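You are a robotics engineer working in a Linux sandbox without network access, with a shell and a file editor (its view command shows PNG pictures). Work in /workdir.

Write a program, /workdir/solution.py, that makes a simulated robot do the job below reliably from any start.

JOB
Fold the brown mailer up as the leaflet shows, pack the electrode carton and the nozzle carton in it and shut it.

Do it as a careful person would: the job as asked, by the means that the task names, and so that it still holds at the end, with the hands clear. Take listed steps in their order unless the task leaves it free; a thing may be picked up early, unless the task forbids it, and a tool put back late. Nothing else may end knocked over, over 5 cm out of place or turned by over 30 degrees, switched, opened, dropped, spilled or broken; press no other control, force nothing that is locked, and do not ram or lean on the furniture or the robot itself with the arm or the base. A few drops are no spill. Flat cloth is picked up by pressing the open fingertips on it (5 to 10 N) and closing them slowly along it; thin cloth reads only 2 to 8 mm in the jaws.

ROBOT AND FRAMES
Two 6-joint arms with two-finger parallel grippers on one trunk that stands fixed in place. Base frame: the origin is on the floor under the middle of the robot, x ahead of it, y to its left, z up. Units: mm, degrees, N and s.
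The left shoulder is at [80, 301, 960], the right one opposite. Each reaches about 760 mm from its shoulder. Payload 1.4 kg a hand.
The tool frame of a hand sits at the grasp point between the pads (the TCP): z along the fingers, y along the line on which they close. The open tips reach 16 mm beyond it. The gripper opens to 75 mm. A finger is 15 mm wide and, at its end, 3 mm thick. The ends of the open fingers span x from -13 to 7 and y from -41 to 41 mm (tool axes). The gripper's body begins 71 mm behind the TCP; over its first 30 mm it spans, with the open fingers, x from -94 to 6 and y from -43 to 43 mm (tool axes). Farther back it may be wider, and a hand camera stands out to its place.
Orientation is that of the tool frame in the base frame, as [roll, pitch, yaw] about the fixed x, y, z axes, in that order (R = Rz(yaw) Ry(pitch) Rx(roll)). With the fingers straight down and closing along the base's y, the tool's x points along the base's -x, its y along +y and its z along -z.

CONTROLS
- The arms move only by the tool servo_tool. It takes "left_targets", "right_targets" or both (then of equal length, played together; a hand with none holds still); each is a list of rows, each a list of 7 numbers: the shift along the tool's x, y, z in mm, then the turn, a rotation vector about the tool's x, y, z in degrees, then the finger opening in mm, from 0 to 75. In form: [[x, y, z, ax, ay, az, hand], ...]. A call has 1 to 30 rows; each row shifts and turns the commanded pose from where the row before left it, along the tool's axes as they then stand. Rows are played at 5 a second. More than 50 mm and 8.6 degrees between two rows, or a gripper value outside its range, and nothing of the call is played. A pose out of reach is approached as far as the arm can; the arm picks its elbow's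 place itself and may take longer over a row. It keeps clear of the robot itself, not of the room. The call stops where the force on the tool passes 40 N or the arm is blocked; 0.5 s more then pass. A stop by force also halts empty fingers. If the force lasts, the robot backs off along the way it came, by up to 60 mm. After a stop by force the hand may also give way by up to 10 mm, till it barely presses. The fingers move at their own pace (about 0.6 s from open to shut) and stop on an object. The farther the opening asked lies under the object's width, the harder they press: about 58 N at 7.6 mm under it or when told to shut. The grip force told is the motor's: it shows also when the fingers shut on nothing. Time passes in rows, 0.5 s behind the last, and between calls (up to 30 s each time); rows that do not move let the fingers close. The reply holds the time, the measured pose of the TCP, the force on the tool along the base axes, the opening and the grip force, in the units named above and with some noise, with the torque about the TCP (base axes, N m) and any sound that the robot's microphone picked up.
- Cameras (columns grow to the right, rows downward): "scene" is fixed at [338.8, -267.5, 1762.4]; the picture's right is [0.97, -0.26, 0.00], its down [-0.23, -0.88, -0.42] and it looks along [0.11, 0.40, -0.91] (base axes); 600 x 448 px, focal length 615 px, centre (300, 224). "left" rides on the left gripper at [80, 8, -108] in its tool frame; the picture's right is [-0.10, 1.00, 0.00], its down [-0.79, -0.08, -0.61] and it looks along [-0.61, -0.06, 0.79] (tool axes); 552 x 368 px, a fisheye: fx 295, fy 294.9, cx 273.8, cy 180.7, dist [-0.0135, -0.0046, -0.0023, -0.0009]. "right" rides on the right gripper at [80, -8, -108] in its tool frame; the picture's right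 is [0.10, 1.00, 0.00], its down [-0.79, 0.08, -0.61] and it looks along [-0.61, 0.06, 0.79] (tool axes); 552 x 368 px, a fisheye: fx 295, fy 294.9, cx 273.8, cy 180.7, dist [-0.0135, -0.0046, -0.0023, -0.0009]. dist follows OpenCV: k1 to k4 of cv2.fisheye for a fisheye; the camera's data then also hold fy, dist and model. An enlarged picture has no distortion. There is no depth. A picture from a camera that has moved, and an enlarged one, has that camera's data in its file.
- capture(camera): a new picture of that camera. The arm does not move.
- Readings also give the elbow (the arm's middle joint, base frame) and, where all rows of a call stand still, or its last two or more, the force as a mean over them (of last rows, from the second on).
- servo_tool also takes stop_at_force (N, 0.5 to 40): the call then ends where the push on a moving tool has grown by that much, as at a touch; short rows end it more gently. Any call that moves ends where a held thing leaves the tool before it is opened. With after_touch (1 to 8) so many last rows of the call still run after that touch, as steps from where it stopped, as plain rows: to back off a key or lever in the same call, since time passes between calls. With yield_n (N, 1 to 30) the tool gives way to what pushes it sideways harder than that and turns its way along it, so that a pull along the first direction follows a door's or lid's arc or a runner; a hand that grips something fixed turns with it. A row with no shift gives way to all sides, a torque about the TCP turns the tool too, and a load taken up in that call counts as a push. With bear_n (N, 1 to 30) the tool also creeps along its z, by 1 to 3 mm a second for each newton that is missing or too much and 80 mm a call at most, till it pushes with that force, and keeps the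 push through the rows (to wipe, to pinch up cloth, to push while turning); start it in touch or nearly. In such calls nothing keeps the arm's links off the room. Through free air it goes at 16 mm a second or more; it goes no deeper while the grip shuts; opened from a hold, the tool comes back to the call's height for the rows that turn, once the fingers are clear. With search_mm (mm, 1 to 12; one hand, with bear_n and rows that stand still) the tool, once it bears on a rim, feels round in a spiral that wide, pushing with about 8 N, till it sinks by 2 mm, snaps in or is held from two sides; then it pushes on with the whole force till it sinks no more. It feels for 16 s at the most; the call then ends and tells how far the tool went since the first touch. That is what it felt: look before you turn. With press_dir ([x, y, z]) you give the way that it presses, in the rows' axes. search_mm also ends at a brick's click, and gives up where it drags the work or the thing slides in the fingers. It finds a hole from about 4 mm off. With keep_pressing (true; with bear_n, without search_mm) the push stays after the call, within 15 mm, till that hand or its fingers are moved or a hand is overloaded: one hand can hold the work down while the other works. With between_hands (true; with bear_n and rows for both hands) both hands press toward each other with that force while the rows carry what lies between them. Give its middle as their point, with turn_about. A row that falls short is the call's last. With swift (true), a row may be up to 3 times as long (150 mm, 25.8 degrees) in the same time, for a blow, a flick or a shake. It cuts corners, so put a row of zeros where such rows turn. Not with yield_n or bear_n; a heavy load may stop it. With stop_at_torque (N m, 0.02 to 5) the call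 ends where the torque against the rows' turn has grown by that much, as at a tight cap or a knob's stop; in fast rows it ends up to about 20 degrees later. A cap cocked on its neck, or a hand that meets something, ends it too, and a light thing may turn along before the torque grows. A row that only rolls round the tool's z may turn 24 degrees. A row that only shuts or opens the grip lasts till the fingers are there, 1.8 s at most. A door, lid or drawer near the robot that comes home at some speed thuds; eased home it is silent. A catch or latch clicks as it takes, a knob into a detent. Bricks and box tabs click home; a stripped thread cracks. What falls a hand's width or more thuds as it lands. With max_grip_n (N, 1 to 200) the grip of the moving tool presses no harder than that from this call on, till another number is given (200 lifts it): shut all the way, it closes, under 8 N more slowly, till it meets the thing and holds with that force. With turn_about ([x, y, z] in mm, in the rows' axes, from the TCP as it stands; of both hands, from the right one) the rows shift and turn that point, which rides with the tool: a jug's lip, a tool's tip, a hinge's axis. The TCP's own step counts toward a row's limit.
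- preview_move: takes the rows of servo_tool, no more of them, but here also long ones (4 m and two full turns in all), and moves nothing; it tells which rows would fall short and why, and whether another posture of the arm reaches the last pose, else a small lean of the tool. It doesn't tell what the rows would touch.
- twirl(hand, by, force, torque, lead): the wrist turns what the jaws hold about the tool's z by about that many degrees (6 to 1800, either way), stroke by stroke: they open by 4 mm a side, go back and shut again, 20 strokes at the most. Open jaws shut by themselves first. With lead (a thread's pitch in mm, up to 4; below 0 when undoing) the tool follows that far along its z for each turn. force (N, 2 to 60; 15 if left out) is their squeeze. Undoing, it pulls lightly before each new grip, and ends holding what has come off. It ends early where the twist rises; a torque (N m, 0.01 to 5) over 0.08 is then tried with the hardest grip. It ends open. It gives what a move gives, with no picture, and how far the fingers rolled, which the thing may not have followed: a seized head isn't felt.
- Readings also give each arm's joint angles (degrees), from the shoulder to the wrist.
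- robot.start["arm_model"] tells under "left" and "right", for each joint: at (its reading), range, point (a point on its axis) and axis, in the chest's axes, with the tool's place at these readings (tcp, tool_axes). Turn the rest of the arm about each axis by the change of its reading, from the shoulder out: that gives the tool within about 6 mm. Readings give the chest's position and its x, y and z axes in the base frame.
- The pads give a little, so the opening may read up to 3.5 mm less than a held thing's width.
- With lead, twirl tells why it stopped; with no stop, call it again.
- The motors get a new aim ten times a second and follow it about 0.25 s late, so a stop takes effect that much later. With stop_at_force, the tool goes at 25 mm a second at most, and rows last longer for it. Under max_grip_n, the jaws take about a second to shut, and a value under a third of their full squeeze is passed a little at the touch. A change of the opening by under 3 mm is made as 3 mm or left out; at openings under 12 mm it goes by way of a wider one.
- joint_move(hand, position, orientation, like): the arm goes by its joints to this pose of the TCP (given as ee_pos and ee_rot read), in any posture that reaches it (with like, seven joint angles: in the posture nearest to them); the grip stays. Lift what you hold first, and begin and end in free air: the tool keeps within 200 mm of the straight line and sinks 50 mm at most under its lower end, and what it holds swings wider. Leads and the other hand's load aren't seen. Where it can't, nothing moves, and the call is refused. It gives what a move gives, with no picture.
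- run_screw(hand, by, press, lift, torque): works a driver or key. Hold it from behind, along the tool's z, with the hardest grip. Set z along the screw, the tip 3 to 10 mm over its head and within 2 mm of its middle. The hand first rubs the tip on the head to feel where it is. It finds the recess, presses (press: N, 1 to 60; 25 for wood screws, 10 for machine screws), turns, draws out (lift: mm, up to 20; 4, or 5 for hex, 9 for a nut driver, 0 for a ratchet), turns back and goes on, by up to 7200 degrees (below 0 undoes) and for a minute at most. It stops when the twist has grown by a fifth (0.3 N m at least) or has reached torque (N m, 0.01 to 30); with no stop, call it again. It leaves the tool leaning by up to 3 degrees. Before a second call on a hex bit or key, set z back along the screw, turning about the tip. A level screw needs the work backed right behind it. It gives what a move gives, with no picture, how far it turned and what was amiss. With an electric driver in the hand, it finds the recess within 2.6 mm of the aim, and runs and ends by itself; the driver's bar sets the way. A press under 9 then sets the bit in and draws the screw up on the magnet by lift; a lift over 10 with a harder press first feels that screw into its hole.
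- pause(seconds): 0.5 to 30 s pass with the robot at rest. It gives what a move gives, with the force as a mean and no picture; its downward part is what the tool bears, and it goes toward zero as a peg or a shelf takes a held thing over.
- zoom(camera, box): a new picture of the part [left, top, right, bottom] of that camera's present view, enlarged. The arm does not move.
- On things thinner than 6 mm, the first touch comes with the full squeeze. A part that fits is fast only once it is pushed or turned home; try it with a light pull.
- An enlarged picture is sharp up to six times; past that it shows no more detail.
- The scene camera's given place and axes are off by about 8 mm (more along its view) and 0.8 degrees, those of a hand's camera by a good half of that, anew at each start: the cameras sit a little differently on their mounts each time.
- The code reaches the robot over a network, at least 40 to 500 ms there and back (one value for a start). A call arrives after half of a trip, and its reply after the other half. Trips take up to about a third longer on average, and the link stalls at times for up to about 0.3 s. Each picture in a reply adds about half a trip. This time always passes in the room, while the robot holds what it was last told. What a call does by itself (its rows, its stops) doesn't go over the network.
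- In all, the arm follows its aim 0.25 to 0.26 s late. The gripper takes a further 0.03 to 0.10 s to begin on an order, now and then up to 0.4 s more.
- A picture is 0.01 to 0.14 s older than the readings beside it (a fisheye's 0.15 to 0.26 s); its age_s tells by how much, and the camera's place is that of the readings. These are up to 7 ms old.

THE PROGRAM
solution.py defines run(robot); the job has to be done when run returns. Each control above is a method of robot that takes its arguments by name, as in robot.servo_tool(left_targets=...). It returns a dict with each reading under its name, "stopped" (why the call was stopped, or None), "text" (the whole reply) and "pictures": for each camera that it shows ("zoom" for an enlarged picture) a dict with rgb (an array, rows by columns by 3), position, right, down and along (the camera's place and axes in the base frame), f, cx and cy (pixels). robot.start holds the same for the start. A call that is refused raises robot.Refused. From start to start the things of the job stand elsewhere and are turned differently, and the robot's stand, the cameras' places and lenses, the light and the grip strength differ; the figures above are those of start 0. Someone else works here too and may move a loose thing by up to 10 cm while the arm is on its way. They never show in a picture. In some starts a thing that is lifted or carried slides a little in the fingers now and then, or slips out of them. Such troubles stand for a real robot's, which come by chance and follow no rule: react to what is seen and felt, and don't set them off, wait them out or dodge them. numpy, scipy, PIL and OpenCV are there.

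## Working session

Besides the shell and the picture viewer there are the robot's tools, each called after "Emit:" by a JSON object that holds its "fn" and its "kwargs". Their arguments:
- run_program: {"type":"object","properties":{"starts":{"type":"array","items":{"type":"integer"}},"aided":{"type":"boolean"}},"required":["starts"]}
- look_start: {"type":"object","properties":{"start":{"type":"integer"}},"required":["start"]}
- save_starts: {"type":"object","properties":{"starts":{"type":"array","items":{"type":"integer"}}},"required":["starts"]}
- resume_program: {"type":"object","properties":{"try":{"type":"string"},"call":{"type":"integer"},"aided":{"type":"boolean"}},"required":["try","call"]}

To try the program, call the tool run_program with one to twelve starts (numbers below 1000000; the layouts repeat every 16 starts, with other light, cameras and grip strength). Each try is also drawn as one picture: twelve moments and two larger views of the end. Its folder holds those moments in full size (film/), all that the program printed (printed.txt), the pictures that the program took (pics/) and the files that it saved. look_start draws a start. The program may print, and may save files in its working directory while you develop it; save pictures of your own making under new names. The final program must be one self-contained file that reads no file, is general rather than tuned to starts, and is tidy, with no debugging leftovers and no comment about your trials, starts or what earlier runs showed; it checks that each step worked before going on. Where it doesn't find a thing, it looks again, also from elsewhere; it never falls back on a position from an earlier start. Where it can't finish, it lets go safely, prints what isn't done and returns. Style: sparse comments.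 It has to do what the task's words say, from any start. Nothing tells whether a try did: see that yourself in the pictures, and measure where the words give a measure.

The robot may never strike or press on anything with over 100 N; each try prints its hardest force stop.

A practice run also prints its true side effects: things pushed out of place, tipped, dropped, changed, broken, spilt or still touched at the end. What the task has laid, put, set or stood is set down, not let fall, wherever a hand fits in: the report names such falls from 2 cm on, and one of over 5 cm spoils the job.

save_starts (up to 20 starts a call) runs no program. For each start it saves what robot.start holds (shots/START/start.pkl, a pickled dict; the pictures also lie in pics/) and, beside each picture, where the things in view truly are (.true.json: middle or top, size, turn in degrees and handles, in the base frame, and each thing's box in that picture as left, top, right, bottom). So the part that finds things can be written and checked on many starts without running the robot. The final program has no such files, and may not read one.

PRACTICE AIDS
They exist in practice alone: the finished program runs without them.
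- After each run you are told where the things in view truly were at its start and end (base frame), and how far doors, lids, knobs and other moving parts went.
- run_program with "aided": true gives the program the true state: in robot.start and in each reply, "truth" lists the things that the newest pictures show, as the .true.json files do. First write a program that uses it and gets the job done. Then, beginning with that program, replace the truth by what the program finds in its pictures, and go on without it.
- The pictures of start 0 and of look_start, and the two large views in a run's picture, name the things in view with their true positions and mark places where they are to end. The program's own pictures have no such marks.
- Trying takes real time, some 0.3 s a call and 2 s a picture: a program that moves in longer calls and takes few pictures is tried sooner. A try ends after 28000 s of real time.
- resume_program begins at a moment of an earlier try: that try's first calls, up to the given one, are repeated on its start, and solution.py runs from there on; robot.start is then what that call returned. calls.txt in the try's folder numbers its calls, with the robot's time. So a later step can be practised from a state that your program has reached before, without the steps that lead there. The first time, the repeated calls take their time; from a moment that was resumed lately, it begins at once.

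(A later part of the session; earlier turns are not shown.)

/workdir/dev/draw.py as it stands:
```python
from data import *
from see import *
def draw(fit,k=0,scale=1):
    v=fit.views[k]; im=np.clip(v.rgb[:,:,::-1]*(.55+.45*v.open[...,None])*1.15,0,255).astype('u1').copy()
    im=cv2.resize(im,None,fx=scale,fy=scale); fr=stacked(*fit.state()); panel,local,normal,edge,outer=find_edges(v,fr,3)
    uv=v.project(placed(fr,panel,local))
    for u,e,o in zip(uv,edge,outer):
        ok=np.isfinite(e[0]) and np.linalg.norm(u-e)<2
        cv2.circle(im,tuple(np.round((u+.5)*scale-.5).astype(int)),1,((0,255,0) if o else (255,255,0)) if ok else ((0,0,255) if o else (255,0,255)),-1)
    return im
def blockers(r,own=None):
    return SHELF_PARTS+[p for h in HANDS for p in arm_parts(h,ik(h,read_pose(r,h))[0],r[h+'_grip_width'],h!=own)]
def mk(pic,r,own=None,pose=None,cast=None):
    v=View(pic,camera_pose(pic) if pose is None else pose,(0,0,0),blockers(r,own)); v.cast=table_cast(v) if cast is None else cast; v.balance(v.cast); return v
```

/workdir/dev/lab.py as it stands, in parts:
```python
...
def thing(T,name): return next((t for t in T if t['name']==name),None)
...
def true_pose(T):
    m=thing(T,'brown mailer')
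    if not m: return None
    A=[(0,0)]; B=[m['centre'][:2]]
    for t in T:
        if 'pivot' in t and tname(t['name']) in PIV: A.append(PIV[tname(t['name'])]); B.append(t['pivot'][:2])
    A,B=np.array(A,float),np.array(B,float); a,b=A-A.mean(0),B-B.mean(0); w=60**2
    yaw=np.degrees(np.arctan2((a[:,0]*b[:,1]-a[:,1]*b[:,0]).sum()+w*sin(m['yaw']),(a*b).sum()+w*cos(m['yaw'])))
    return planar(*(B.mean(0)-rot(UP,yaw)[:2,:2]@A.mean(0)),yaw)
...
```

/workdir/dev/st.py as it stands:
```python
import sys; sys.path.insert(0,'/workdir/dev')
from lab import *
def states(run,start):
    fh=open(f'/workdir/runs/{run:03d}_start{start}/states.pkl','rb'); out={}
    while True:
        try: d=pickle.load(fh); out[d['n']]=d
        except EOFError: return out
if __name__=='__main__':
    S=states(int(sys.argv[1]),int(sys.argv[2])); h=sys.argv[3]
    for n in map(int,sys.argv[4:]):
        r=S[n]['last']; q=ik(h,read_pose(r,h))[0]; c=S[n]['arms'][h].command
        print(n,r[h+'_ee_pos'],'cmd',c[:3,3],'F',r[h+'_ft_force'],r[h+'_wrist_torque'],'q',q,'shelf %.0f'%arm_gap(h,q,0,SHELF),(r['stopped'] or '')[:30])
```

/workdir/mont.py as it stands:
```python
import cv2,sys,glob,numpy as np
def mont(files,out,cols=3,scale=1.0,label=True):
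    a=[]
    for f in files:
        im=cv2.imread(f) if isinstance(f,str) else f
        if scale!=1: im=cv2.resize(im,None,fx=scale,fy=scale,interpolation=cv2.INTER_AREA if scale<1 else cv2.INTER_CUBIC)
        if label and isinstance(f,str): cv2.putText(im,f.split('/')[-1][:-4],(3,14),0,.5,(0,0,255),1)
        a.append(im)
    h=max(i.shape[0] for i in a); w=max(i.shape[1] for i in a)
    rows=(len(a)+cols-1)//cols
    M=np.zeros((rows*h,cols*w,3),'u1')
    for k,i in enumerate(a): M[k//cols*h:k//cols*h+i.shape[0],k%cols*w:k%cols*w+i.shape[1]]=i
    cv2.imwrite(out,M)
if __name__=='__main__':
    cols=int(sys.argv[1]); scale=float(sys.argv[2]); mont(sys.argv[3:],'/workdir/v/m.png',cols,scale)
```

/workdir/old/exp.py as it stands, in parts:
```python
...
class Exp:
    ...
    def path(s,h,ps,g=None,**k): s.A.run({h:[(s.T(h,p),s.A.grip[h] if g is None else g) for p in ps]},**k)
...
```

```bash
cd /workdir; cat src/see.py
```

```text
from rig import *
from scipy.spatial import cKDTree

NAMES = list(PANELS)
CARTON_HEIGHT = 17.0


def sample(image, uv, border=0):
    uv = np.asarray(uv, np.float32)
    return cv2.remap(image, uv[..., 0], uv[..., 1], cv2.INTER_LINEAR, borderValue=(border,) * 4)


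def ramp(value, low, high):
    return np.clip((value - low) / (high - low), 0, 1)


def camera_pose(picture):
    axes = np.column_stack([picture['right'], picture['down'], picture['along']])
    return frame(Ro.from_matrix(axes).as_matrix(), picture['position'])


class Camera:
    """A camera's pose (columns: right, down, along) and lens. lens: per cent more focal length, and a shift in pixels."""

    def __init__(self, picture, pose, lens=(0, 0, 0)):
        self.pose, self.focal = pose, np.array([picture['f'], picture.get('fy', picture['f'])]) * (1 + lens[0] / 100)
        self.centre = np.array([picture['cx'], picture['cy']]) - 0.5 + lens[1:]
        self.dist = picture['dist'] if picture.get('model') == 'fisheye' else None

    def project(self, points):
        d = (points - self.pose[:3, 3]) @ self.pose[:3, :3]
        if self.dist is None:
            return d[..., :2] / np.maximum(d[..., 2:], 1.0) * self.focal + self.centre
        r = np.maximum(np.hypot(d[..., 0], d[..., 1]), 1e-9)
        a = np.minimum(np.arctan2(r, d[..., 2]), 1.4)
        return d[..., :2] * (a * np.polyval([*self.dist[::-1], 1], a * a) / r)[..., None] * self.focal + self.centre


class View(Camera):
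    """A picture with its pixels sorted by colour. blockers: convex clouds of points that hide parts of it."""

    def __init__(self, picture, pose, lens, blockers):
        super().__init__(picture, pose, lens)
        self.rgb = cv2.GaussianBlur(picture['rgb'].astype(np.float32), (0, 0), 0.7)
        self.open = np.ones(self.rgb.shape[:2], np.float32)
        for points in blockers:
            ahead = points[apply(inv(pose), points)[:, 2] > 0.25 * np.linalg.norm(points - pose[:3, 3], axis=1)]
            if len(ahead) > 2:
                cv2.fillConvexPoly(self.open, cv2.convexHull(self.project(ahead).round().astype(np.int32)), 0)
        self.open = cv2.erode(self.open, np.ones((9, 9)))

    def balance(self, cast):
        tint = np.log(self.rgb + 8) - cast.astype(np.float32)
        redness, greenness = tint[..., 0] - tint[..., 1], tint[..., 1] - tint[..., 2]
        redness += ramp(self.rgb[..., 0], 243, 252) * np.maximum(0, np.minimum(0.55 * greenness, 0.17) - redness)  # clipped red
        warmth = redness + greenness
        hue = redness / np.maximum(warmth, 0.13)
        self.colours = {'blue': ramp(-warmth, 0.25, 0.45), 'yellow': ramp(warmth - 3 * redness, 0.15, 0.35) * (warmth > 0.25),
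                        'any': ramp(abs(warmth), 0.12, 0.25)}
        self.card = ramp(warmth, 0.13, 0.29) * ramp(hue, 0.17, 0.25) * ramp(hue, 0.8, 0.65) * (1 - self.colours['yellow'])
        self.votes = (self.card - (1 - self.card) * ramp(self.rgb.max(2), 35, 70)) * self.open


def rim(outline, step):
    """Points along a polygon, and the outward normals there."""
    sense = np.sign(cv2.contourArea(outline.astype(np.float32), True))
    rows = []
    for a, b in zip(outline, np.roll(outline, -1, 0)):
        n = int(np.linalg.norm(b - a) / step + 0.6)
        rows += [(*(a + (b - a) * (i + 0.5) / n), *(sense * unit(b - a)[::-1] * (1, -1))) for i in range(n)]
    return np.array(rows)


def blank_labels():
    labels = np.full((560, 560), -1, np.int32)
    for k, name in enumerate(NAMES):
        cv2.fillPoly(labels, [((PANELS[name][3] + 280) * 8).astype(np.int32)], k, shift=3)
    return labels


LABELS = blank_labels()
RIMS = [rim(PANELS[name][3], 5.0) for name in NAMES]
RIM_PANEL = np.concatenate([np.full(len(r), k) for k, r in enumerate(RIMS)])
RIM_POINT, RIM_OUT = level(np.concatenate(RIMS)[:, :2], CARD / 2), level(np.concatenate(RIMS)[:, 2:], 0)
CORNERS = [level(np.concatenate([np.linspace(a, b, int(np.linalg.norm(b - a) / 40) + 1, False)
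                                 for a, b in zip(PANELS[name][3], np.roll(PANELS[name][3], -1, 0))]), CARD / 2) for name in NAMES]


def stacked(pose, folds):
    return np.array(list(panel_frames(pose, folds).values()))


def placed(frames, panel, points):
    return np.einsum('nij,nj->ni', frames[panel, :3, :3], points) + frames[panel, :3, 3]


def cast_rays(frames, eye, points, own):
    """How far behind these points the rays from the eye first meet another panel."""
    depth, length = np.full(len(points), np.inf), np.linalg.norm(points - eye, axis=1)
    for k, t in enumerate(frames):
        origin, rays = apply(inv(t), eye), (points - eye) @ t[:3, :3]
        far = (CARD / 2 - origin[2]) / (rays[:, 2] + 1e-9)
        x, y = np.clip(origin[:2] + far[:, None] * rays[:, :2] + 280.5, 0, 559).astype(int).T
        hit = (LABELS[y, x] == k) & (far > 0) & (own != k)
        depth[hit] = np.minimum(depth[hit], ((far - 1) * length)[hit])
    return depth


def find_edges(view, frames, reach):
    """For each rim point in sight: its panel, its place there, the normal in the picture, and the edge found along it."""
    eye, axes = view.pose[:3, 3], frames[RIM_PANEL, :3, :3]
    points, out = placed(frames, RIM_PANEL, RIM_POINT), np.einsum('nij,nj->ni', axes, RIM_OUT)
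    along = np.cross(axes[:, :, 2], out)
    aside = np.cross(along, points - eye)
    aside *= (np.sign((aside * out).sum(1)) / (np.linalg.norm(aside, axis=1) + 1e-9))[:, None]
    local = RIM_POINT + np.outer(np.sign((aside * axes[:, :, 2]).sum(1)) * CARD / 2, UP)
    behind = np.minimum(*(cast_rays(frames, eye, points + gap * aside, RIM_PANEL) for gap in (2.5, 5)))
    points = placed(frames, RIM_PANEL, local)
    uv = view.project(points)
    normal = (view.project(points + along) - uv)[:, ::-1] * (1, -1)
    normal *= (np.sign(((view.project(points + aside) - uv) * normal).sum(1)) / (np.linalg.norm(normal, axis=1) + 1e-9))[:, None]
    seen = (behind > 12) & (sample(view.open, uv[:, None])[:, 0] > 0.99) & ((points - eye) @ view.pose[:3, 2] > 30)
    steps = np.arange(-reach - 4, reach + 4.1, 0.5)
    lines = uv[:, None] + steps[:, None] * normal[:, None]
    rgb, card, free = (sample(image, lines) for image in (view.rgb, view.card, view.open))
    inside, outside = (card[:, :-16] + card[:, 3:-13]) / 2, (card[:, 13:-3] + card[:, 16:]) / 2
    slope = np.linalg.norm(rgb[:, 9:-7] - rgb[:, 7:-9], axis=2)
    contrast = np.linalg.norm(rgb[:, 12:-4] - rgb[:, 4:-12], axis=2) / (np.linalg.norm(rgb[:, 12:-4] + rgb[:, 4:-12], axis=2) / 2 + 30)
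    fits = np.where(np.isinf(behind)[:, None], ramp(inside - outside, 0.2, 0.7) * ramp(contrast, 0.03, 0.12),
                    inside * ramp(contrast, 0.15, 0.4) * (reach < 9))
    fits *= free[:, :-16] * free[:, 16:]
    best = (fits * np.sqrt(slope) * np.exp(-0.5 * (steps[8:-8] / reach) ** 2))[:, 1:-1].argmax(1) + 1
    rows = np.arange(len(best))
    around = np.clip(best[:, None] + np.arange(-3, 4), 0, slope.shape[1] - 1)
    weights = slope[rows[:, None], around] ** 3 + 1e-9
    offset = np.where(fits[rows, best] > 0.4, (steps[8:-8][around] * weights).sum(1) / weights.sum(1), np.nan)
    return RIM_PANEL[seen], local[seen], normal[seen], (uv + offset[:, None] * normal)[seen], np.isinf(behind)[seen]


def overlap(views, frames):
    """How well the mailer's outline covers the card-coloured pixels, in square millimetres."""
    corners = np.concatenate([apply(t, c) for t, c in zip(frames, CORNERS)])
    total = 0.0
    for view in views:
        mask = np.zeros(view.votes[::2, ::2].shape, np.uint8)
        for outline in np.split((4 * view.project(corners)).astype(np.int32), np.cumsum([len(c) for c in CORNERS])[:-1]):
            cv2.fillPoly(mask, [outline], 1, shift=3)
        total += view.votes[::2, ::2][mask > 0].sum() * (2 * np.linalg.norm(frames[0, :3, 3] - view.pose[:3, 3]) / view.focal[0]) ** 2
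    return total


class Fit:
    """The mailer's pose and folds, fitted to pictures. slack: how far the pose's six freedoms and the named folds may be off."""

    def __init__(self, views, pose, folds, slack, loose):
        self.views, self.start, self.rest, self.names = views, pose, folds, list(loose)
        self.slack = np.r_[slack, list(loose.values())].astype(float)
        self.x = np.r_[np.zeros(6), [folds.get(name, 0) for name in loose]]
        self.prior = self.x.copy()

    def state(self, x=None):
        x = self.x if x is None else x
        return self.start @ twist(x), {**self.rest, **dict(zip(self.names, x[6:]))}

    def search(self, rounds=8, size=50):
        random, mean, spread = np.random.default_rng(0), self.x, np.diag(self.slack ** 2)
        for _ in range(rounds):
            tries = np.r_[[mean], random.multivariate_normal(mean, spread, size)]
            scores = [overlap(self.views, stacked(*self.state(x))) - 40 * (((x - self.prior) / self.slack) ** 2).sum() for x in tries]
            best = tries[np.argsort(scores)[::-1][:size // 6]]
            mean, spread = best[:size // 12].mean(0), 0.3 * spread + 0.7 * np.cov(best.T)
        self.x = mean
        return self

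    def refine(self, reaches=(12, 8, 5, 3, 3), shake=0.001):
        """Draws the outline onto the edges nearby. Each camera's place may be off by shake."""
        size, shifts = len(self.x), np.zeros(3 * len(self.views))
        slack, homes = np.r_[self.slack, shifts + shake], [view.pose for view in self.views]
        for reach in reaches:
            frames = [stacked(*self.state(self.x + d)) for d in np.r_[[0 * self.x], 0.1 * np.eye(size)]]
            found, misses = [], []
            for k, view in enumerate(self.views):
                view.pose = frame(None, shifts[3 * k:][:3]) @ homes[k]
                panel, local, normal, edge, outer = find_edges(view, frames[0], reach)
                points = [placed(f, panel, local) for f in frames]
                points += [points[0] - d[3 * k:][:3] for d in 0.1 * np.eye(len(shifts))]
                found.append((panel, local, normal, edge, outer))
                misses.append(((view.project(np.array(points)) - edge) * normal).sum(2))
                view.pose = homes[k]
            misses = np.concatenate(misses, axis=1)
            valid = np.isfinite(misses[0])
            miss, slopes, step = misses[0, valid], (misses[1:, valid] - misses[0, valid]).T / 0.1, 0 * slack
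            for scale in np.linspace(reach / 2, max(0.8, reach / 5), 6):
                weight = 0.25 / (1 + ((miss + slopes @ step) / scale) ** 2) ** 2
                certainty = slopes.T * weight @ slopes + np.diag(slack ** -2)
                step = -np.linalg.solve(certainty, slopes.T * weight @ miss + np.r_[self.x - self.prior, shifts] / slack ** 2)
            self.x, shifts = self.x + step[:size], shifts + step[size:]
        self.panel, self.local, self.normal, self.edge, self.outer = map(np.concatenate, zip(*found))
        self.met = valid.copy()
        self.met[valid] = abs(miss + slopes @ step) < 2
        self.doubt = np.sqrt(np.diag(np.linalg.inv(certainty)))[:size]
        return self

    def support(self, *names):
        """The share of the visible outline, of these panels or of all, that lies on edges in the pictures."""
        chosen = self.outer & (np.isin(self.panel, [NAMES.index(name) for name in names]) | (not names))
        return self.met[chosen].sum() / (chosen.sum() + 4)


def arm_parts(hand, q, grip, camera=True):
    """The arm as convex clouds of points."""
    tool, capsules = links(hand, q)
    _, p, _ = fk(hand, q, True)
    parts = [(part + (0, grip / 2, 0)) * (1, s, 1) for part in FINGER for s in (1, -1)]
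    parts += [shell(-94, 6, y, y + 30, -95, -71, 25) for y in (-60, -30, 0, 30)] + BODY[hand][1:] * camera
    limbs = [np.r_[a + 1.15 * r * BALL, b + 1.15 * r * BALL] for a, b, r in capsules + [(p[1], p[2], 45)]]
    return [apply(tool, part) for part in parts] + limbs * camera


SHELF_PARTS = [block(-60, 163, y, y + 70, 830, 895) for y in range(-420, 420, 70)]
PLAN_STEP = 3.0
PLAN = np.dstack([*np.mgrid[30:930:PLAN_STEP, -660:660:PLAN_STEP], np.zeros((300, 440))])


def plan(view, image, height):
    """An image seen from above, on a level over the table; rows run along x, columns along y."""
    return sample(image, view.project(PLAN + (TABLE + height) * UP))


def table_cast(view):
    """The colour of the commonest bright tint in front of the robot."""
    tint = plan(view, np.log(view.rgb + 8) * view.open[..., None], 0)[100:220, 50:390].reshape(-1, 3)
    tint = tint[tint.min(1) > np.log(70)]
    if len(tint) < 500:
        return None
    warmth = tint[:, 0] - tint[:, 2]
    tint = tint[abs(warmth - np.percentile(warmth, 25)) < 0.08]
    return np.median(tint - tint[:, 1:2], 0)


def find_blank(view):
    """The pose at which the flat blank best covers the card-coloured pixels, the share of it that they fill, and the share in sight."""
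    votes = cv2.copyMakeBorder(cv2.resize(plan(view, view.votes, CARD), None, fx=0.5, fy=0.5, interpolation=cv2.INTER_AREA), *[47] * 4, cv2.BORDER_CONSTANT)
    spots = np.dstack([*np.mgrid[-47:48, -47:48] * 2 * PLAN_STEP, np.zeros((95, 95))])
    shape = (LABELS >= 0).astype(np.float32)
    shape = 1.5 * shape - 0.5 * cv2.dilate(shape, np.ones((37, 37)))
    best = []
    for yaw in range(-180, 180, 4):
        scores = cv2.matchTemplate(votes, sample(shape, (spots @ rot(UP, yaw))[..., :2] + 280), cv2.TM_CCORR)
        i, j = np.unravel_index(scores.argmax(), scores.shape)
        best.append((scores.max() * (2 * PLAN_STEP) ** 2 / (LABELS >= 0).sum(), *(PLAN[2 * i, 2 * j, :2] + PLAN_STEP / 2), yaw))
    share, *pose = max(best)
    return planar(*pose), share, sample(view.open, view.project(mailer_points(planar(*pose), {}))[:, None]).mean()


def find_carton(view, colour, size, near, reach):
    """The pose of a carton of this colour and size that lies level within reach of a place, and how well it fits (up to 1)."""
    n, top = int(reach / 2) + 48, near + CARTON_HEIGHT * UP
    grid = np.dstack([*np.mgrid[-n:n + 1, -n:n + 1] * 2.0, np.zeros((2 * n + 1,) * 2)])
    solid = view.colours[colour].copy()
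    for outline in cv2.findContours((solid * view.open > 0.5).astype(np.uint8), cv2.RETR_EXTERNAL, cv2.CHAIN_APPROX_SIMPLE)[0]:
        cv2.fillConvexPoly(solid, cv2.convexHull(outline), 1)
    votes, best = sample((2 * solid - 1) * view.open, view.project(grid + top)), []
    to_eye, patch = view.pose[:3, 3] - near, grid[n - 48:n + 49, n - 48:n + 49]
    for yaw in range(0, 180, 2):
        beyond = np.min([(abs((patch / (1 - f) - f * to_eye) @ rot(UP, yaw))[..., :2] - np.divide(size, 2)).max(2)
                         for f in np.linspace(0, CARTON_HEIGHT / to_eye[2], 3)], 0)
        inside, ring = ramp(beyond, 3, -5), ramp(beyond, -3, 5) * ramp(beyond, 16, 14)
        scores = cv2.matchTemplate(votes, (inside / inside.sum() - ring / ring.sum()).astype(np.float32) / 2, cv2.TM_CCORR)
        i, j = np.unravel_index(scores.argmax(), scores.shape)
        best.append((scores[i, j], *(near + grid[i + 48, j + 48])[:2], yaw))
    score, *pose = max(best)
    return planar(*pose, near[2]), score


def find_edge(views, pose):
    """The x of the table's near edge: its wooden trim and the floor are tinted, its top is not."""
    clear = sample(cv2.dilate((LABELS >= 0).astype(np.float32), np.ones((31, 31))), apply(inv(pose), PLAN)[..., :2] + 280) == 0
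    clear &= abs(PLAN[..., 1]) < 380
    found = []
    for view in views:
        seen = (plan(view, view.open, 0) > 0.99) & clear
        share = (cv2.dilate(plan(view, view.colours['any'] * view.open, 0), np.ones((3, 1))) * seen).sum(1) / (seen.sum(1) + 15)
        found += [PLAN[:, 0, 0][(share > 0.5) & (PLAN[:, 0, 0] < 420)].max(initial=0)]
    return np.median([x for x in found if x > 0] or [150])


def find_obstacles(view, known):
    """Points round the coloured things at the back of the table, but for those near the known points."""
    cells = (plan(view, view.colours['any'] * view.open, 0) > 0.9) & (PLAN[..., 0] > 520) & (abs(PLAN[..., 1]) < 560)
    cells[cells] = cKDTree(known[:, :2]).query(PLAN[cells][:, :2])[0] > 25
    cells = cv2.morphologyEx(cells.astype(np.uint8), cv2.MORPH_OPEN, np.ones((4, 4)))
    cells = cv2.morphologyEx(cv2.dilate(cells, np.ones((21, 21))), cv2.MORPH_CLOSE, np.ones((21, 21)))
    outlines = cv2.findContours(cells, cv2.RETR_EXTERNAL, cv2.CHAIN_APPROX_NONE)[0]
    foot = np.array([PLAN[i, j] for outline in outlines for j, i in outline[::4, 0] if i < 270]).reshape(-1, 3)
    return np.concatenate([foot + (0.25 * z, 0, TABLE + z) for z in range(0, 251, 25)])


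def find_tips(views, guesses):
    """The apexes of the open fingers, which stay in place in these pictures of one hand camera."""
    red = np.percentile([view.rgb[..., 0] for view in views], 80, axis=0)
    tips = []
    for u, v in guesses.round().astype(int):
        patch = cv2.resize(red[v - 25:v + 40, u - 25:u + 25], None, fx=5, fy=5, interpolation=cv2.INTER_CUBIC)
        _, parts = cv2.connectedComponents((patch < np.percentile(patch, (2, 60)).mean()).astype(np.uint8))
        rows, columns = np.nonzero(parts == np.bincount(parts[-1])[1:].argmax() + 1)
        top = rows < rows.min() + 18
        tips.append((np.array([columns[top].mean(), rows[top].max() - 17]) - 2) / 5 + (u - 25, v - 25))
    return np.array(tips)
```

```bash
cd /workdir; cat dev/looks.py; cat > dev/jumps.py <<'EOF'
import sys; sys.path.insert(0,'/workdir/dev')
from st import *
for d in sorted(glob.glob('/workdir/runs/0[67]*_start*')):
    if not os.path.exists(d+'/states.pkl'): continue
    run,start=d.split('/')[-1].split('_start')
    try: S=states(int(run),int(start))
    except Exception as e: continue
    last={}; near={}
    for n,s in S.items():
        r=s['last']
        for name in ('brown mailer','electrode carton','nozzle carton'):
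            t=thing(r.get('truth',[]),name)
            if name in last:
                near[name]=min([near[name]]+[r[h+'_ee_pos'][2]+1000*(np.linalg.norm(np.subtract(r[h+'_ee_pos'][:2],last[name][1][:2]))>(280 if name[0]=='b' else 60)) for h in HANDS])
            if t:
                c=np.array(t['centre'])
                if name in last and np.linalg.norm(c-last[name][1])>12 and near[name]>800: print(run,start,name,last[name][0],n,last[name][1],c,[r[h+'_ee_pos'] for h in HANDS])
                last[name]=(n,c); near[name]=min(r[h+'_ee_pos'][2]+1000*(np.linalg.norm(np.subtract(r[h+'_ee_pos'][:2],c[:2]))>(280 if name[0]=='b' else 60)) for h in HANDS)
EOF
python3 dev/jumps.py
```

```text
import sys; sys.path.insert(0,'/workdir/dev')
from lab import *
from draw import draw
from mont import mont
def every(f):
    fh=open(f,'rb')
    while True:
        try: yield pickle.load(fh)
        except EOFError: return
def looks(run,st): return list(every(f'/workdir/runs/{run:03d}_start{st}/looks.pkl'))
def rebuild(L):
    out=[]
    for pic,pose,lens,op,cast,name in L['views']:
        v=View(pic,pose,lens,[]); v.open=np.unpackbits(op)[:v.open.size].reshape(v.open.shape).astype('f4'); v.balance(np.zeros(3) if cast is None else cast); v.name=name; out.append(v)
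    return out
def refit(L,views=None):
    pose,folds=L['before']; m=L['moved']; loose={**dict.fromkeys(folds,4),**(L['loose'] or {})}
    return Fit(views or rebuild(L),pose,folds,(m,m,.5,.3,.3,m/2),loose).search().refine(shake=1.2)
if __name__=='__main__':
    run,st=map(int,sys.argv[1:3]); ims=[]
    for L in looks(run,st):
        if str(L['n']) in sys.argv[3:]:
            f=refit(L); ims+=[cv2.resize(i,None,fx=552/i.shape[1],fy=552/i.shape[1],interpolation=cv2.INTER_AREA) for i in (draw(f,k) for k in range(len(f.views)))]
    mont(ims,'/workdir/v/m.png',3)
060 14 brown mailer 300 301 [431.   8. 741.] [451.  10. 741.] [[266.4, 444.3, 973.6], [381.4, -2.4, 821.1]]
060 14 electrode carton 300 301 [407.   5. 751.] [427.   7. 751.] [[266.4, 444.3, 973.6], [381.4, -2.4, 821.1]]
060 14 nozzle carton 300 301 [454.   6. 751.] [473.   7. 751.] [[266.4, 444.3, 973.6], [381.4, -2.4, 821.1]]
062 14 brown mailer 304 305 [414.   7. 741.] [438.   8. 741.] [[500.4, 45.5, 816.4], [377.7, -3.5, 820.6]]
062 14 electrode carton 304 305 [392.   4. 751.] [416.   3. 751.] [[500.4, 45.5, 816.4], [377.7, -3.5, 820.6]]
062 14 nozzle carton 304 305 [439.   5. 751.] [462.   9. 751.] [[500.4, 45.5, 816.4], [377.7, -3.5, 820.6]]
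067 28 nozzle carton 36 37 [ 530. -272.  748.] [ 501. -326.  748.] [[233.3, 527.0, 952.7], [534.9, -270.0, 824.9]]
067 28 nozzle carton 38 39 [ 501. -326.  748.] [ 485. -355.  748.] [[233.3, 527.0, 952.7], [224.0, -520.7, 950.5]]
067 30 nozzle carton 297 298 [426.  -2. 830.] [442.  -5. 787.] [[222.0, 510.5, 950.9], [442.1, -13.0, 800.5]]
076 28 nozzle carton 297 298 [422.  -7. 834.] [438.  -8. 790.] [[230.0, 525.3, 954.2], [429.4, 1.2, 812.1]]
076 28 brown mailer 376 377 [393. -11. 741.] [408. -25. 741.] [[230.1, 524.9, 953.1], [222.1, -523.2, 943.1]]
076 28 electrode carton 376 377 [371. -15. 751.] [385. -32. 751.] [[230.1, 524.9, 953.1], [222.1, -523.2, 943.1]]
076 28 nozzle carton 376 377 [420. -11. 751.] [434. -20. 751.] [[230.1, 524.9, 953.1], [222.1, -523.2, 943.1]]
076 33 brown mailer 386 387 [372. -10. 741.] [383. -40. 741.] [[214.3, 505.2, 963.2], [208.2, -500.6, 955.9]]
076 33 electrode carton 386 387 [354.  -6. 751.] [364. -38. 751.] [[214.3, 505.2, 963.2], [208.2, -500.6, 955.9]]
076 33 nozzle carton 386 387 [402. -12. 751.] [413. -39. 751.] [[214.3, 505.2, 963.2], [208.2, -500.6, 955.9]]
076 37 electrode carton 281 282 [416. 376. 748.] [485. 399. 748.] [[411.3, 379.6, 827.1], [215.7, -511.4, 953.5]]
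076 37 electrode carton 283 284 [485. 399. 748.] [511. 407. 748.] [[506.6, 411.5, 827.9], [215.7, -511.4, 953.5]]
076 37 brown mailer 287 288 [395.  -9. 741.] [ 338. -179.  742.] [[385.9, -14.9, 843.9], [215.7, -511.4, 953.5]]
076 37 electrode carton 304 305 [387.  -9. 748.] [424. 102. 748.] [[228.0, 514.1, 951.7], [336.0, -194.2, 840.7]]
076 37 brown mailer 317 318 [334.  -6. 742.] [338. -24. 742.] [[348.5, 26.0, 924.4], [217.0, -508.2, 953.3]]
076 37 brown mailer 319 320 [339. -24. 742.] [340. -26. 757.] [[378.7, -3.8, 929.8], [217.0, -508.3, 953.3]]
076 37 brown mailer 321 322 [340. -26. 757.] [340. -24. 743.] [[362.7, 11.3, 923.1], [277.4, -93.1, 869.8]]
076 37 brown mailer 336 337 [343. -33. 742.] [359. -47. 747.] [[226.9, 514.9, 951.6], [314.4, -52.6, 913.1]]
076 40 nozzle carton 278 279 [407.   8. 827.] [423.   6. 783.] [[211.0, 504.1, 950.2], [418.4, 13.2, 807.0]]
076 40 brown mailer 357 358 [385.   2. 741.] [409. -16. 741.] [[212.4, 505.8, 953.2], [221.3, -514.7, 950.6]]
076 40 electrode carton 357 358 [365.   2. 751.] [388. -19. 751.] [[212.4, 505.8, 953.2], [221.3, -514.7, 950.6]]
076 40 nozzle carton 357 358 [412.   4. 751.] [434.  -5. 751.] [[212.4, 505.8, 953.2], [221.3, -514.7, 950.6]]
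076 41 nozzle carton 260 261 [410.   1. 828.] [428.  -1. 784.] [[216.1, 505.1, 947.6], [425.2, 0.4, 800.7]]
```

```bash
cd /workdir; wc -l src/*.py dev/*.py; cat solution.py; cat src/rig.py
```

```text
   375 src/bench.py
    49 src/cam.py
   116 src/eyes.py
   420 src/fold.py
   135 src/kin.py
   233 src/rig.py
   309 src/see.py
   152 src/shapes.py
    32 dev/blank.py
    20 dev/calib0.py
     8 dev/data.py
    14 dev/draw.py
    42 dev/dry.py
    48 dev/dry2.py
    34 dev/feas.py
     8 dev/hist.py
     7 dev/hist2.py
    18 dev/jumps.py
   103 dev/lab.py
    24 dev/looks.py
    11 dev/o_ear.py
     9 dev/o_ear2.py
    20 dev/o_tuck.py
    25 dev/o_wing.py
    11 dev/o_wing2.py
     8 dev/o_wing3.py
    19 dev/opt.py
    12 dev/st.py
    54 dev/t_cal.py
    29 dev/t_cal2.py
    40 dev/t_cal3.py
    39 dev/t_cal4.py
    57 dev/t_cal5.py
    50 dev/t_cal6.py
    13 dev/t_col.py
    17 dev/t_eyes.py
    16 dev/t_hv.py
    26 dev/t_lens.py
    27 dev/t_res.py
    17 dev/t_set.py
    12 dev/t_tip.py
  2659 total
import sys; sys.path.insert(0,'/workdir/dev')
from lab import *
def exp(J):
    s=-1; print(J.lock(s)); J.park(END[s]); J.let_go(END[-s], (-30 * s, 0, 70)); J.park(END[-s])
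    J.look({f'{END[s]} {name}': 8 for name in ('outer', 'top', 'inner')}, peering=(END[-s],))
    s=1; J.hold_floor(s); print(J.side(s)); J.park(END[s]); J.let_go(END[-s], (-30 * s, 0, 70)); J.park(END[-s])
    J.look({f'{END[s]} {name}': 8 for name in ('outer', 'top', 'inner')}, peering=(END[-s],))
    J.fill(); J.cartons_now(); J.shut()
def run(robot): attempt(robot,exp,state=(76,33,221))
from shapes import *

STIFFNESS = np.array([240, 240, 240, 22, 20, 15.0])
SWEEP = np.array([7, 7, 6, 4, 3.5, 1.8])
OTHER = {'left': 'right', 'right': 'left'}
FINGERS_DOWN = np.diag([-1, 1, -1.0])
PARK = {hand: frame(rot(UP, 25 * s) @ FINGERS_DOWN, (215, 510 * s, 950)) for hand, s in SIDE.items()}


class Trouble(Exception):
    pass


class Way:
    """A pose of the tool, its opening, and the force that it is to exert at a point."""

    def __init__(self, pose, grip, force=None, at=None):
        self.pose, self.grip, self.force = pose, float(np.clip(grip, 0, 75)), force
        self.at = pose[:3, 3] if at is None else at

    def shifted(self, by):
        return Way(frame(None, by) @ self.pose, self.grip, self.force, self.at + by)


def sag(hand, q):
    """How far the joints give, unseen by their motors, under the hand's weight."""
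    torque = -9.81 * jacobian(hand, q, apply(fk(hand, q), (-35, 0, -105)))[2]
    return torque * (0, 0.1, 0.1, 0.2, 0.2, 0) + np.tanh(10 * torque) * (0, 0, 0, 0.08, 0.08, 0)


def base_error(errors):
    return frame(None, (400, 0, TABLE)) @ twist(errors[6:12]) @ frame(None, (-400, 0, -TABLE))


class Arm:
    """Maps between an arm's readings and where it truly is. errors: of its joints, its base, its camera's mount and lens."""

    def __init__(self, hand, start):
        self.hand, self.errors = hand, np.zeros(21)
        self.command, self.grip = read_pose(start, hand), float(start[hand + '_grip_width'])

    def sagged(self, reading):
        q = ik(self.hand, reading)[0]
        return q + sag(self.hand, q)

    def true(self, reading):
        return base_error(self.errors) @ fk(self.hand, self.sagged(reading) + self.errors[:6])

    def joints_for(self, way):
        q = ik(self.hand, inv(base_error(self.errors)) @ way.pose)[0]
        if way.force is not None:
            q = q + np.degrees(jacobian(self.hand, q, way.at)[:3].T @ way.force / STIFFNESS)
        return q - self.errors[:6] - sag(self.hand, q - self.errors[:6])

    def margin(self, way):
        return min(ik(self.hand, way.pose)[1] + 2, joint_margin(self.joints_for(way)))

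    def in_reach(self, way):
        """The way, turned a little about its point if the joints' limits call for that."""
        for k in range(8):
            if self.margin(way) > 1:
                if k: log('TURNED', self.hand, 1.5 * k)
                return way
            way = max((Way(about(way.at, axis, 1.5) @ way.pose, way.grip, way.force, way.at) for axis in BALL), key=self.margin)
        raise Trouble(f'the {self.hand} hand cannot reach {way.at.round()}')


class Rig:
    def __init__(self, robot):
        self.robot, self.last = robot, robot.start
        self.arms = {hand: Arm(hand, robot.start) for hand in HANDS}
        self.things = np.zeros((0, 3))
        self.clicks = 0
        self.random = np.random.default_rng(0)

    def pose(self, hand):
        return self.arms[hand].true(read_pose(self.last, hand))

    def width(self, hand):
        return self.last[hand + '_grip_width']

    def squeeze(self, hand):
        return self.last[hand + '_grasp_force']

    def force(self, hand):
        return np.array(self.last.get(hand + '_mean force', self.last[hand + '_ft_force']), float)

    def resync(self, hand):
        """The command is the measured pose plus the joints' deflection under the measured load."""
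        reading = read_pose(self.last, hand)
        q = ik(hand, reading)[0]
        load = np.r_[self.last[hand + '_ft_force'], self.last[hand + '_wrist_torque']] * bool(self.last['stopped'])
        self.arms[hand].command = fk(hand, q - np.degrees(jacobian(hand, q, reading[:3, 3]).T @ load / STIFFNESS))

    def play(self, tracks, **options):
        """tracks: for each hand one (commanded pose, opening) a row. Tells whether all were played."""
        for first in range(0, len(next(iter(tracks.values()))), 30):
            rows = {}
            for hand, track in tracks.items():
                arm, rows[hand + '_targets'] = self.arms[hand], []
                for pose, grip in track[first:first + 30]:
                    rows[hand + '_targets'].append([*untwist(inv(arm.command) @ pose).round(4).tolist(), grip])
                    arm.command, arm.grip = pose, grip
            self.last = self.robot.servo_tool(**rows, **options)
            self.clicks += 'click' in str(self.last.get('heard'))
            if self.last['stopped'] or 'out of reach' in self.last['text']:
                log('INTERRUPTED', self.last['stopped'], [(k, v) for k, v in self.last.items() if 'reach' in k])
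                for hand in HANDS:
                    if self.last['stopped'] or f'{hand} hand out of reach' in self.last['text']:
                        self.resync(hand)
                return False
        return True

    def together(self, ways, step=12.0, turn=6.0, hold=0, **options):
        """Straight moves through the ways given for one hand or, in step, for both."""
        tracks = {hand: [(self.arms[hand].command, 0)] for hand in ways}
        for stage in zip(*ways.values()):
            goals = {}
            for hand, way in zip(ways, stage):
                arm = self.arms[hand]
                goals[hand] = (tracks[hand][-1][0], fk(hand, arm.joints_for(arm.in_reach(way))), way.grip)
            moves = np.array([untwist(inv(a) @ b) for a, b, _ in goals.values()]).reshape(-1, 2, 3)
            n = int((np.linalg.norm(moves, axis=2) / (step, turn)).max()) + 1
            for hand, (a, b, grip) in goals.items():
                tracks[hand] += [(between(a, b, (i + 1) / n), grip) for i in range(n)]
        return self.play({hand: track[1:] + track[-1:] * hold for hand, track in tracks.items()}, **options)

    def move(self, hand, ways, **options):
        return self.together({hand: ways}, **options)

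    def miss(self, hand, way):
        return way.at - apply(self.pose(hand) @ inv(way.pose), way.at)

    def follow(self, ways, extra=None, **options):
        """Moves through ways that are shifted by extra, and returns the shift that would have done better."""
        extra = extra or {hand: np.zeros(3) for hand in ways}
        self.together({hand: [way.shifted(extra[hand]) for way in track] for hand, track in ways.items()}, hold=1, **options)
        return {hand: np.clip(extra[hand] + 0.7 * self.miss(hand, track[-1]), -12, 12) for hand, track in ways.items()}

    def settle(self, ways, axes=(1, 1, 1), within=2.0, tries=3):
        """Makes up for the joints' friction until the hands' working points are where these ways put them."""
        extra = {hand: np.zeros(3) for hand in ways}
        for _ in range(tries):
            errors = {hand: self.miss(hand, way) * axes for hand, way in ways.items()}
            if max(map(np.linalg.norm, errors.values())) < within:
                break
            for hand in ways:
                extra[hand] += np.clip(0.8 * errors[hand], -10, 10)
            self.together({hand: [way.shifted(extra[hand])] for hand, way in ways.items()}, hold=1)
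        return extra

    def ease(self, ways):
        """How far a pose of both hands is from the joints' limits, the shelf and the other arm."""
        q = {hand: ik(hand, way.pose)[0] for hand, way in ways.items()}
        apart = arm_gap('left', q['left'], 75, arm_points('right', q['right'], 75)) if len(q) > 1 else np.inf
        return min(apart, *(min(self.arms[hand].margin(way) * 2, arm_gap(hand, q[hand], 75, SHELF)) for hand, way in ways.items()))

    def obstacles(self, hand):
        other = OTHER[hand]
        q = ik(other, self.pose(other))[0]
        return np.concatenate([self.things, SHELF, arm_points(other, q, self.width(other))])

    def clearance(self, hand, q, grip, points):
        return min(arm_gap(hand, q, grip, points), height_over_table(hand, q, grip))

    def route(self, hand, start, goal, grip, room=16.0):
        """Joint angles to pass on a free way, or None. Near its ends the way may be as tight as they are."""
        points = self.obstacles(hand)
        probes = hand_corners(hand, grip)[::5]
        ends = [(apply(fk(hand, q), probes), self.clearance(hand, q, grip, points) - 2) for q in (start, goal)]

        def clear(q):
            at = apply(fk(hand, q), probes)
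            need = min(room, *(gap + 0.12 * np.linalg.norm(at - end, axis=1).max() for end, gap in ends))
            return self.clearance(hand, q, grip, points) >= need

        def free(a, b):
            n = int(abs(b - a) @ SWEEP / 20) + 2
            return all(clear(a + (b - a) * f) for f in sorted(np.arange(1, n + 1) / n, key=lambda f: (f * 2.618) % 1))

        def nearest(tree, q):
            return min(tree, key=lambda path: abs(path[-1] - q) @ SWEEP)

        trees = [[[start]], [[goal]]]
        path = [start, goal] if free(start, goal) else None
        for attempt in range(0 if path else 700):
            grown, other = trees[attempt % 2], trees[1 - attempt % 2]
            branch = grown[-self.random.integers(1, min(len(grown), 12) + 1)] if attempt % 3 else grown[0]
            pose = fk(hand, branch[-1])
            shift = self.random.normal(25 * UP - 25 * pose[:3, 2], 35) * self.random.uniform(0.4, 1.8)
            aimed = between(pose, fk(hand, other[0][0]), self.random.uniform(0, 0.5) ** 2)
            q, margin = ik(hand, frame(None, shift) @ aimed @ twist(np.r_[0, 0, 0, self.random.normal(0, 7, 3)]))
            if margin > 3 and free(branch[-1], q):
                grown.append(branch + [q])
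                link = nearest(other, q)
                if free(q, link[-1]):
                    path = (grown[-1] + link[::-1])[::1 - 2 * (attempt % 2)]
                    break
        if path is None:
            return None
        stations = [0]
        while stations[-1] < len(path) - 1:
            i = stations[-1]
            stations.append(next(k for k in range(len(path) - 1, i, -1) if k == i + 1 or free(path[i], path[k])))
        return [path[i] for i in stations[1:]]

    def travel(self, hand, pose, grip=None, hold=1):
        arm = self.arms[hand]
        way = arm.in_reach(Way(pose, arm.grip if grip is None else grip))
        start, goal = ik(hand, self.pose(hand))[0], ik(hand, way.pose)[0]
        stations = self.route(hand, start, goal, max(way.grip, min(arm.grip, self.width(hand))))
        if stations is None:
            raise Trouble(f'the {hand} hand has no free way to {pose[:3, 3].round()}')
        q, track = ik(hand, arm.command)[0], []
        for station in stations:
            target = arm.joints_for(Way(fk(hand, station), 0))
            for n in range(1, 80):
                poses = [fk(hand, q + (target - q) * i / n) for i in range(n + 1)]
                steps = np.array([untwist(inv(a) @ b) for a, b in zip(poses, poses[1:])])
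                if (np.linalg.norm(steps.reshape(-1, 2, 3), axis=2) < (42, 8.3)).all():
                    break
            track += [(p, way.grip) for p in poses[1:]]
            q = target
        if not self.play({hand: track + track[-1:] * hold}):
            raise Trouble(f'the {hand} hand was stopped on its way')
        reading = read_pose(self.last, hand)
        if np.linalg.norm(reading[:3, 3] - arm.command[:3, 3]) > 12:
            log('DRIFT', hand, reading[:3, 3] - arm.command[:3, 3])
            arm.command = reading

    def park(self, hand):
        if np.linalg.norm(self.pose(hand)[:3, 3] - PARK[hand][:3, 3]) > 20:
            self.travel(hand, PARK[hand])
```

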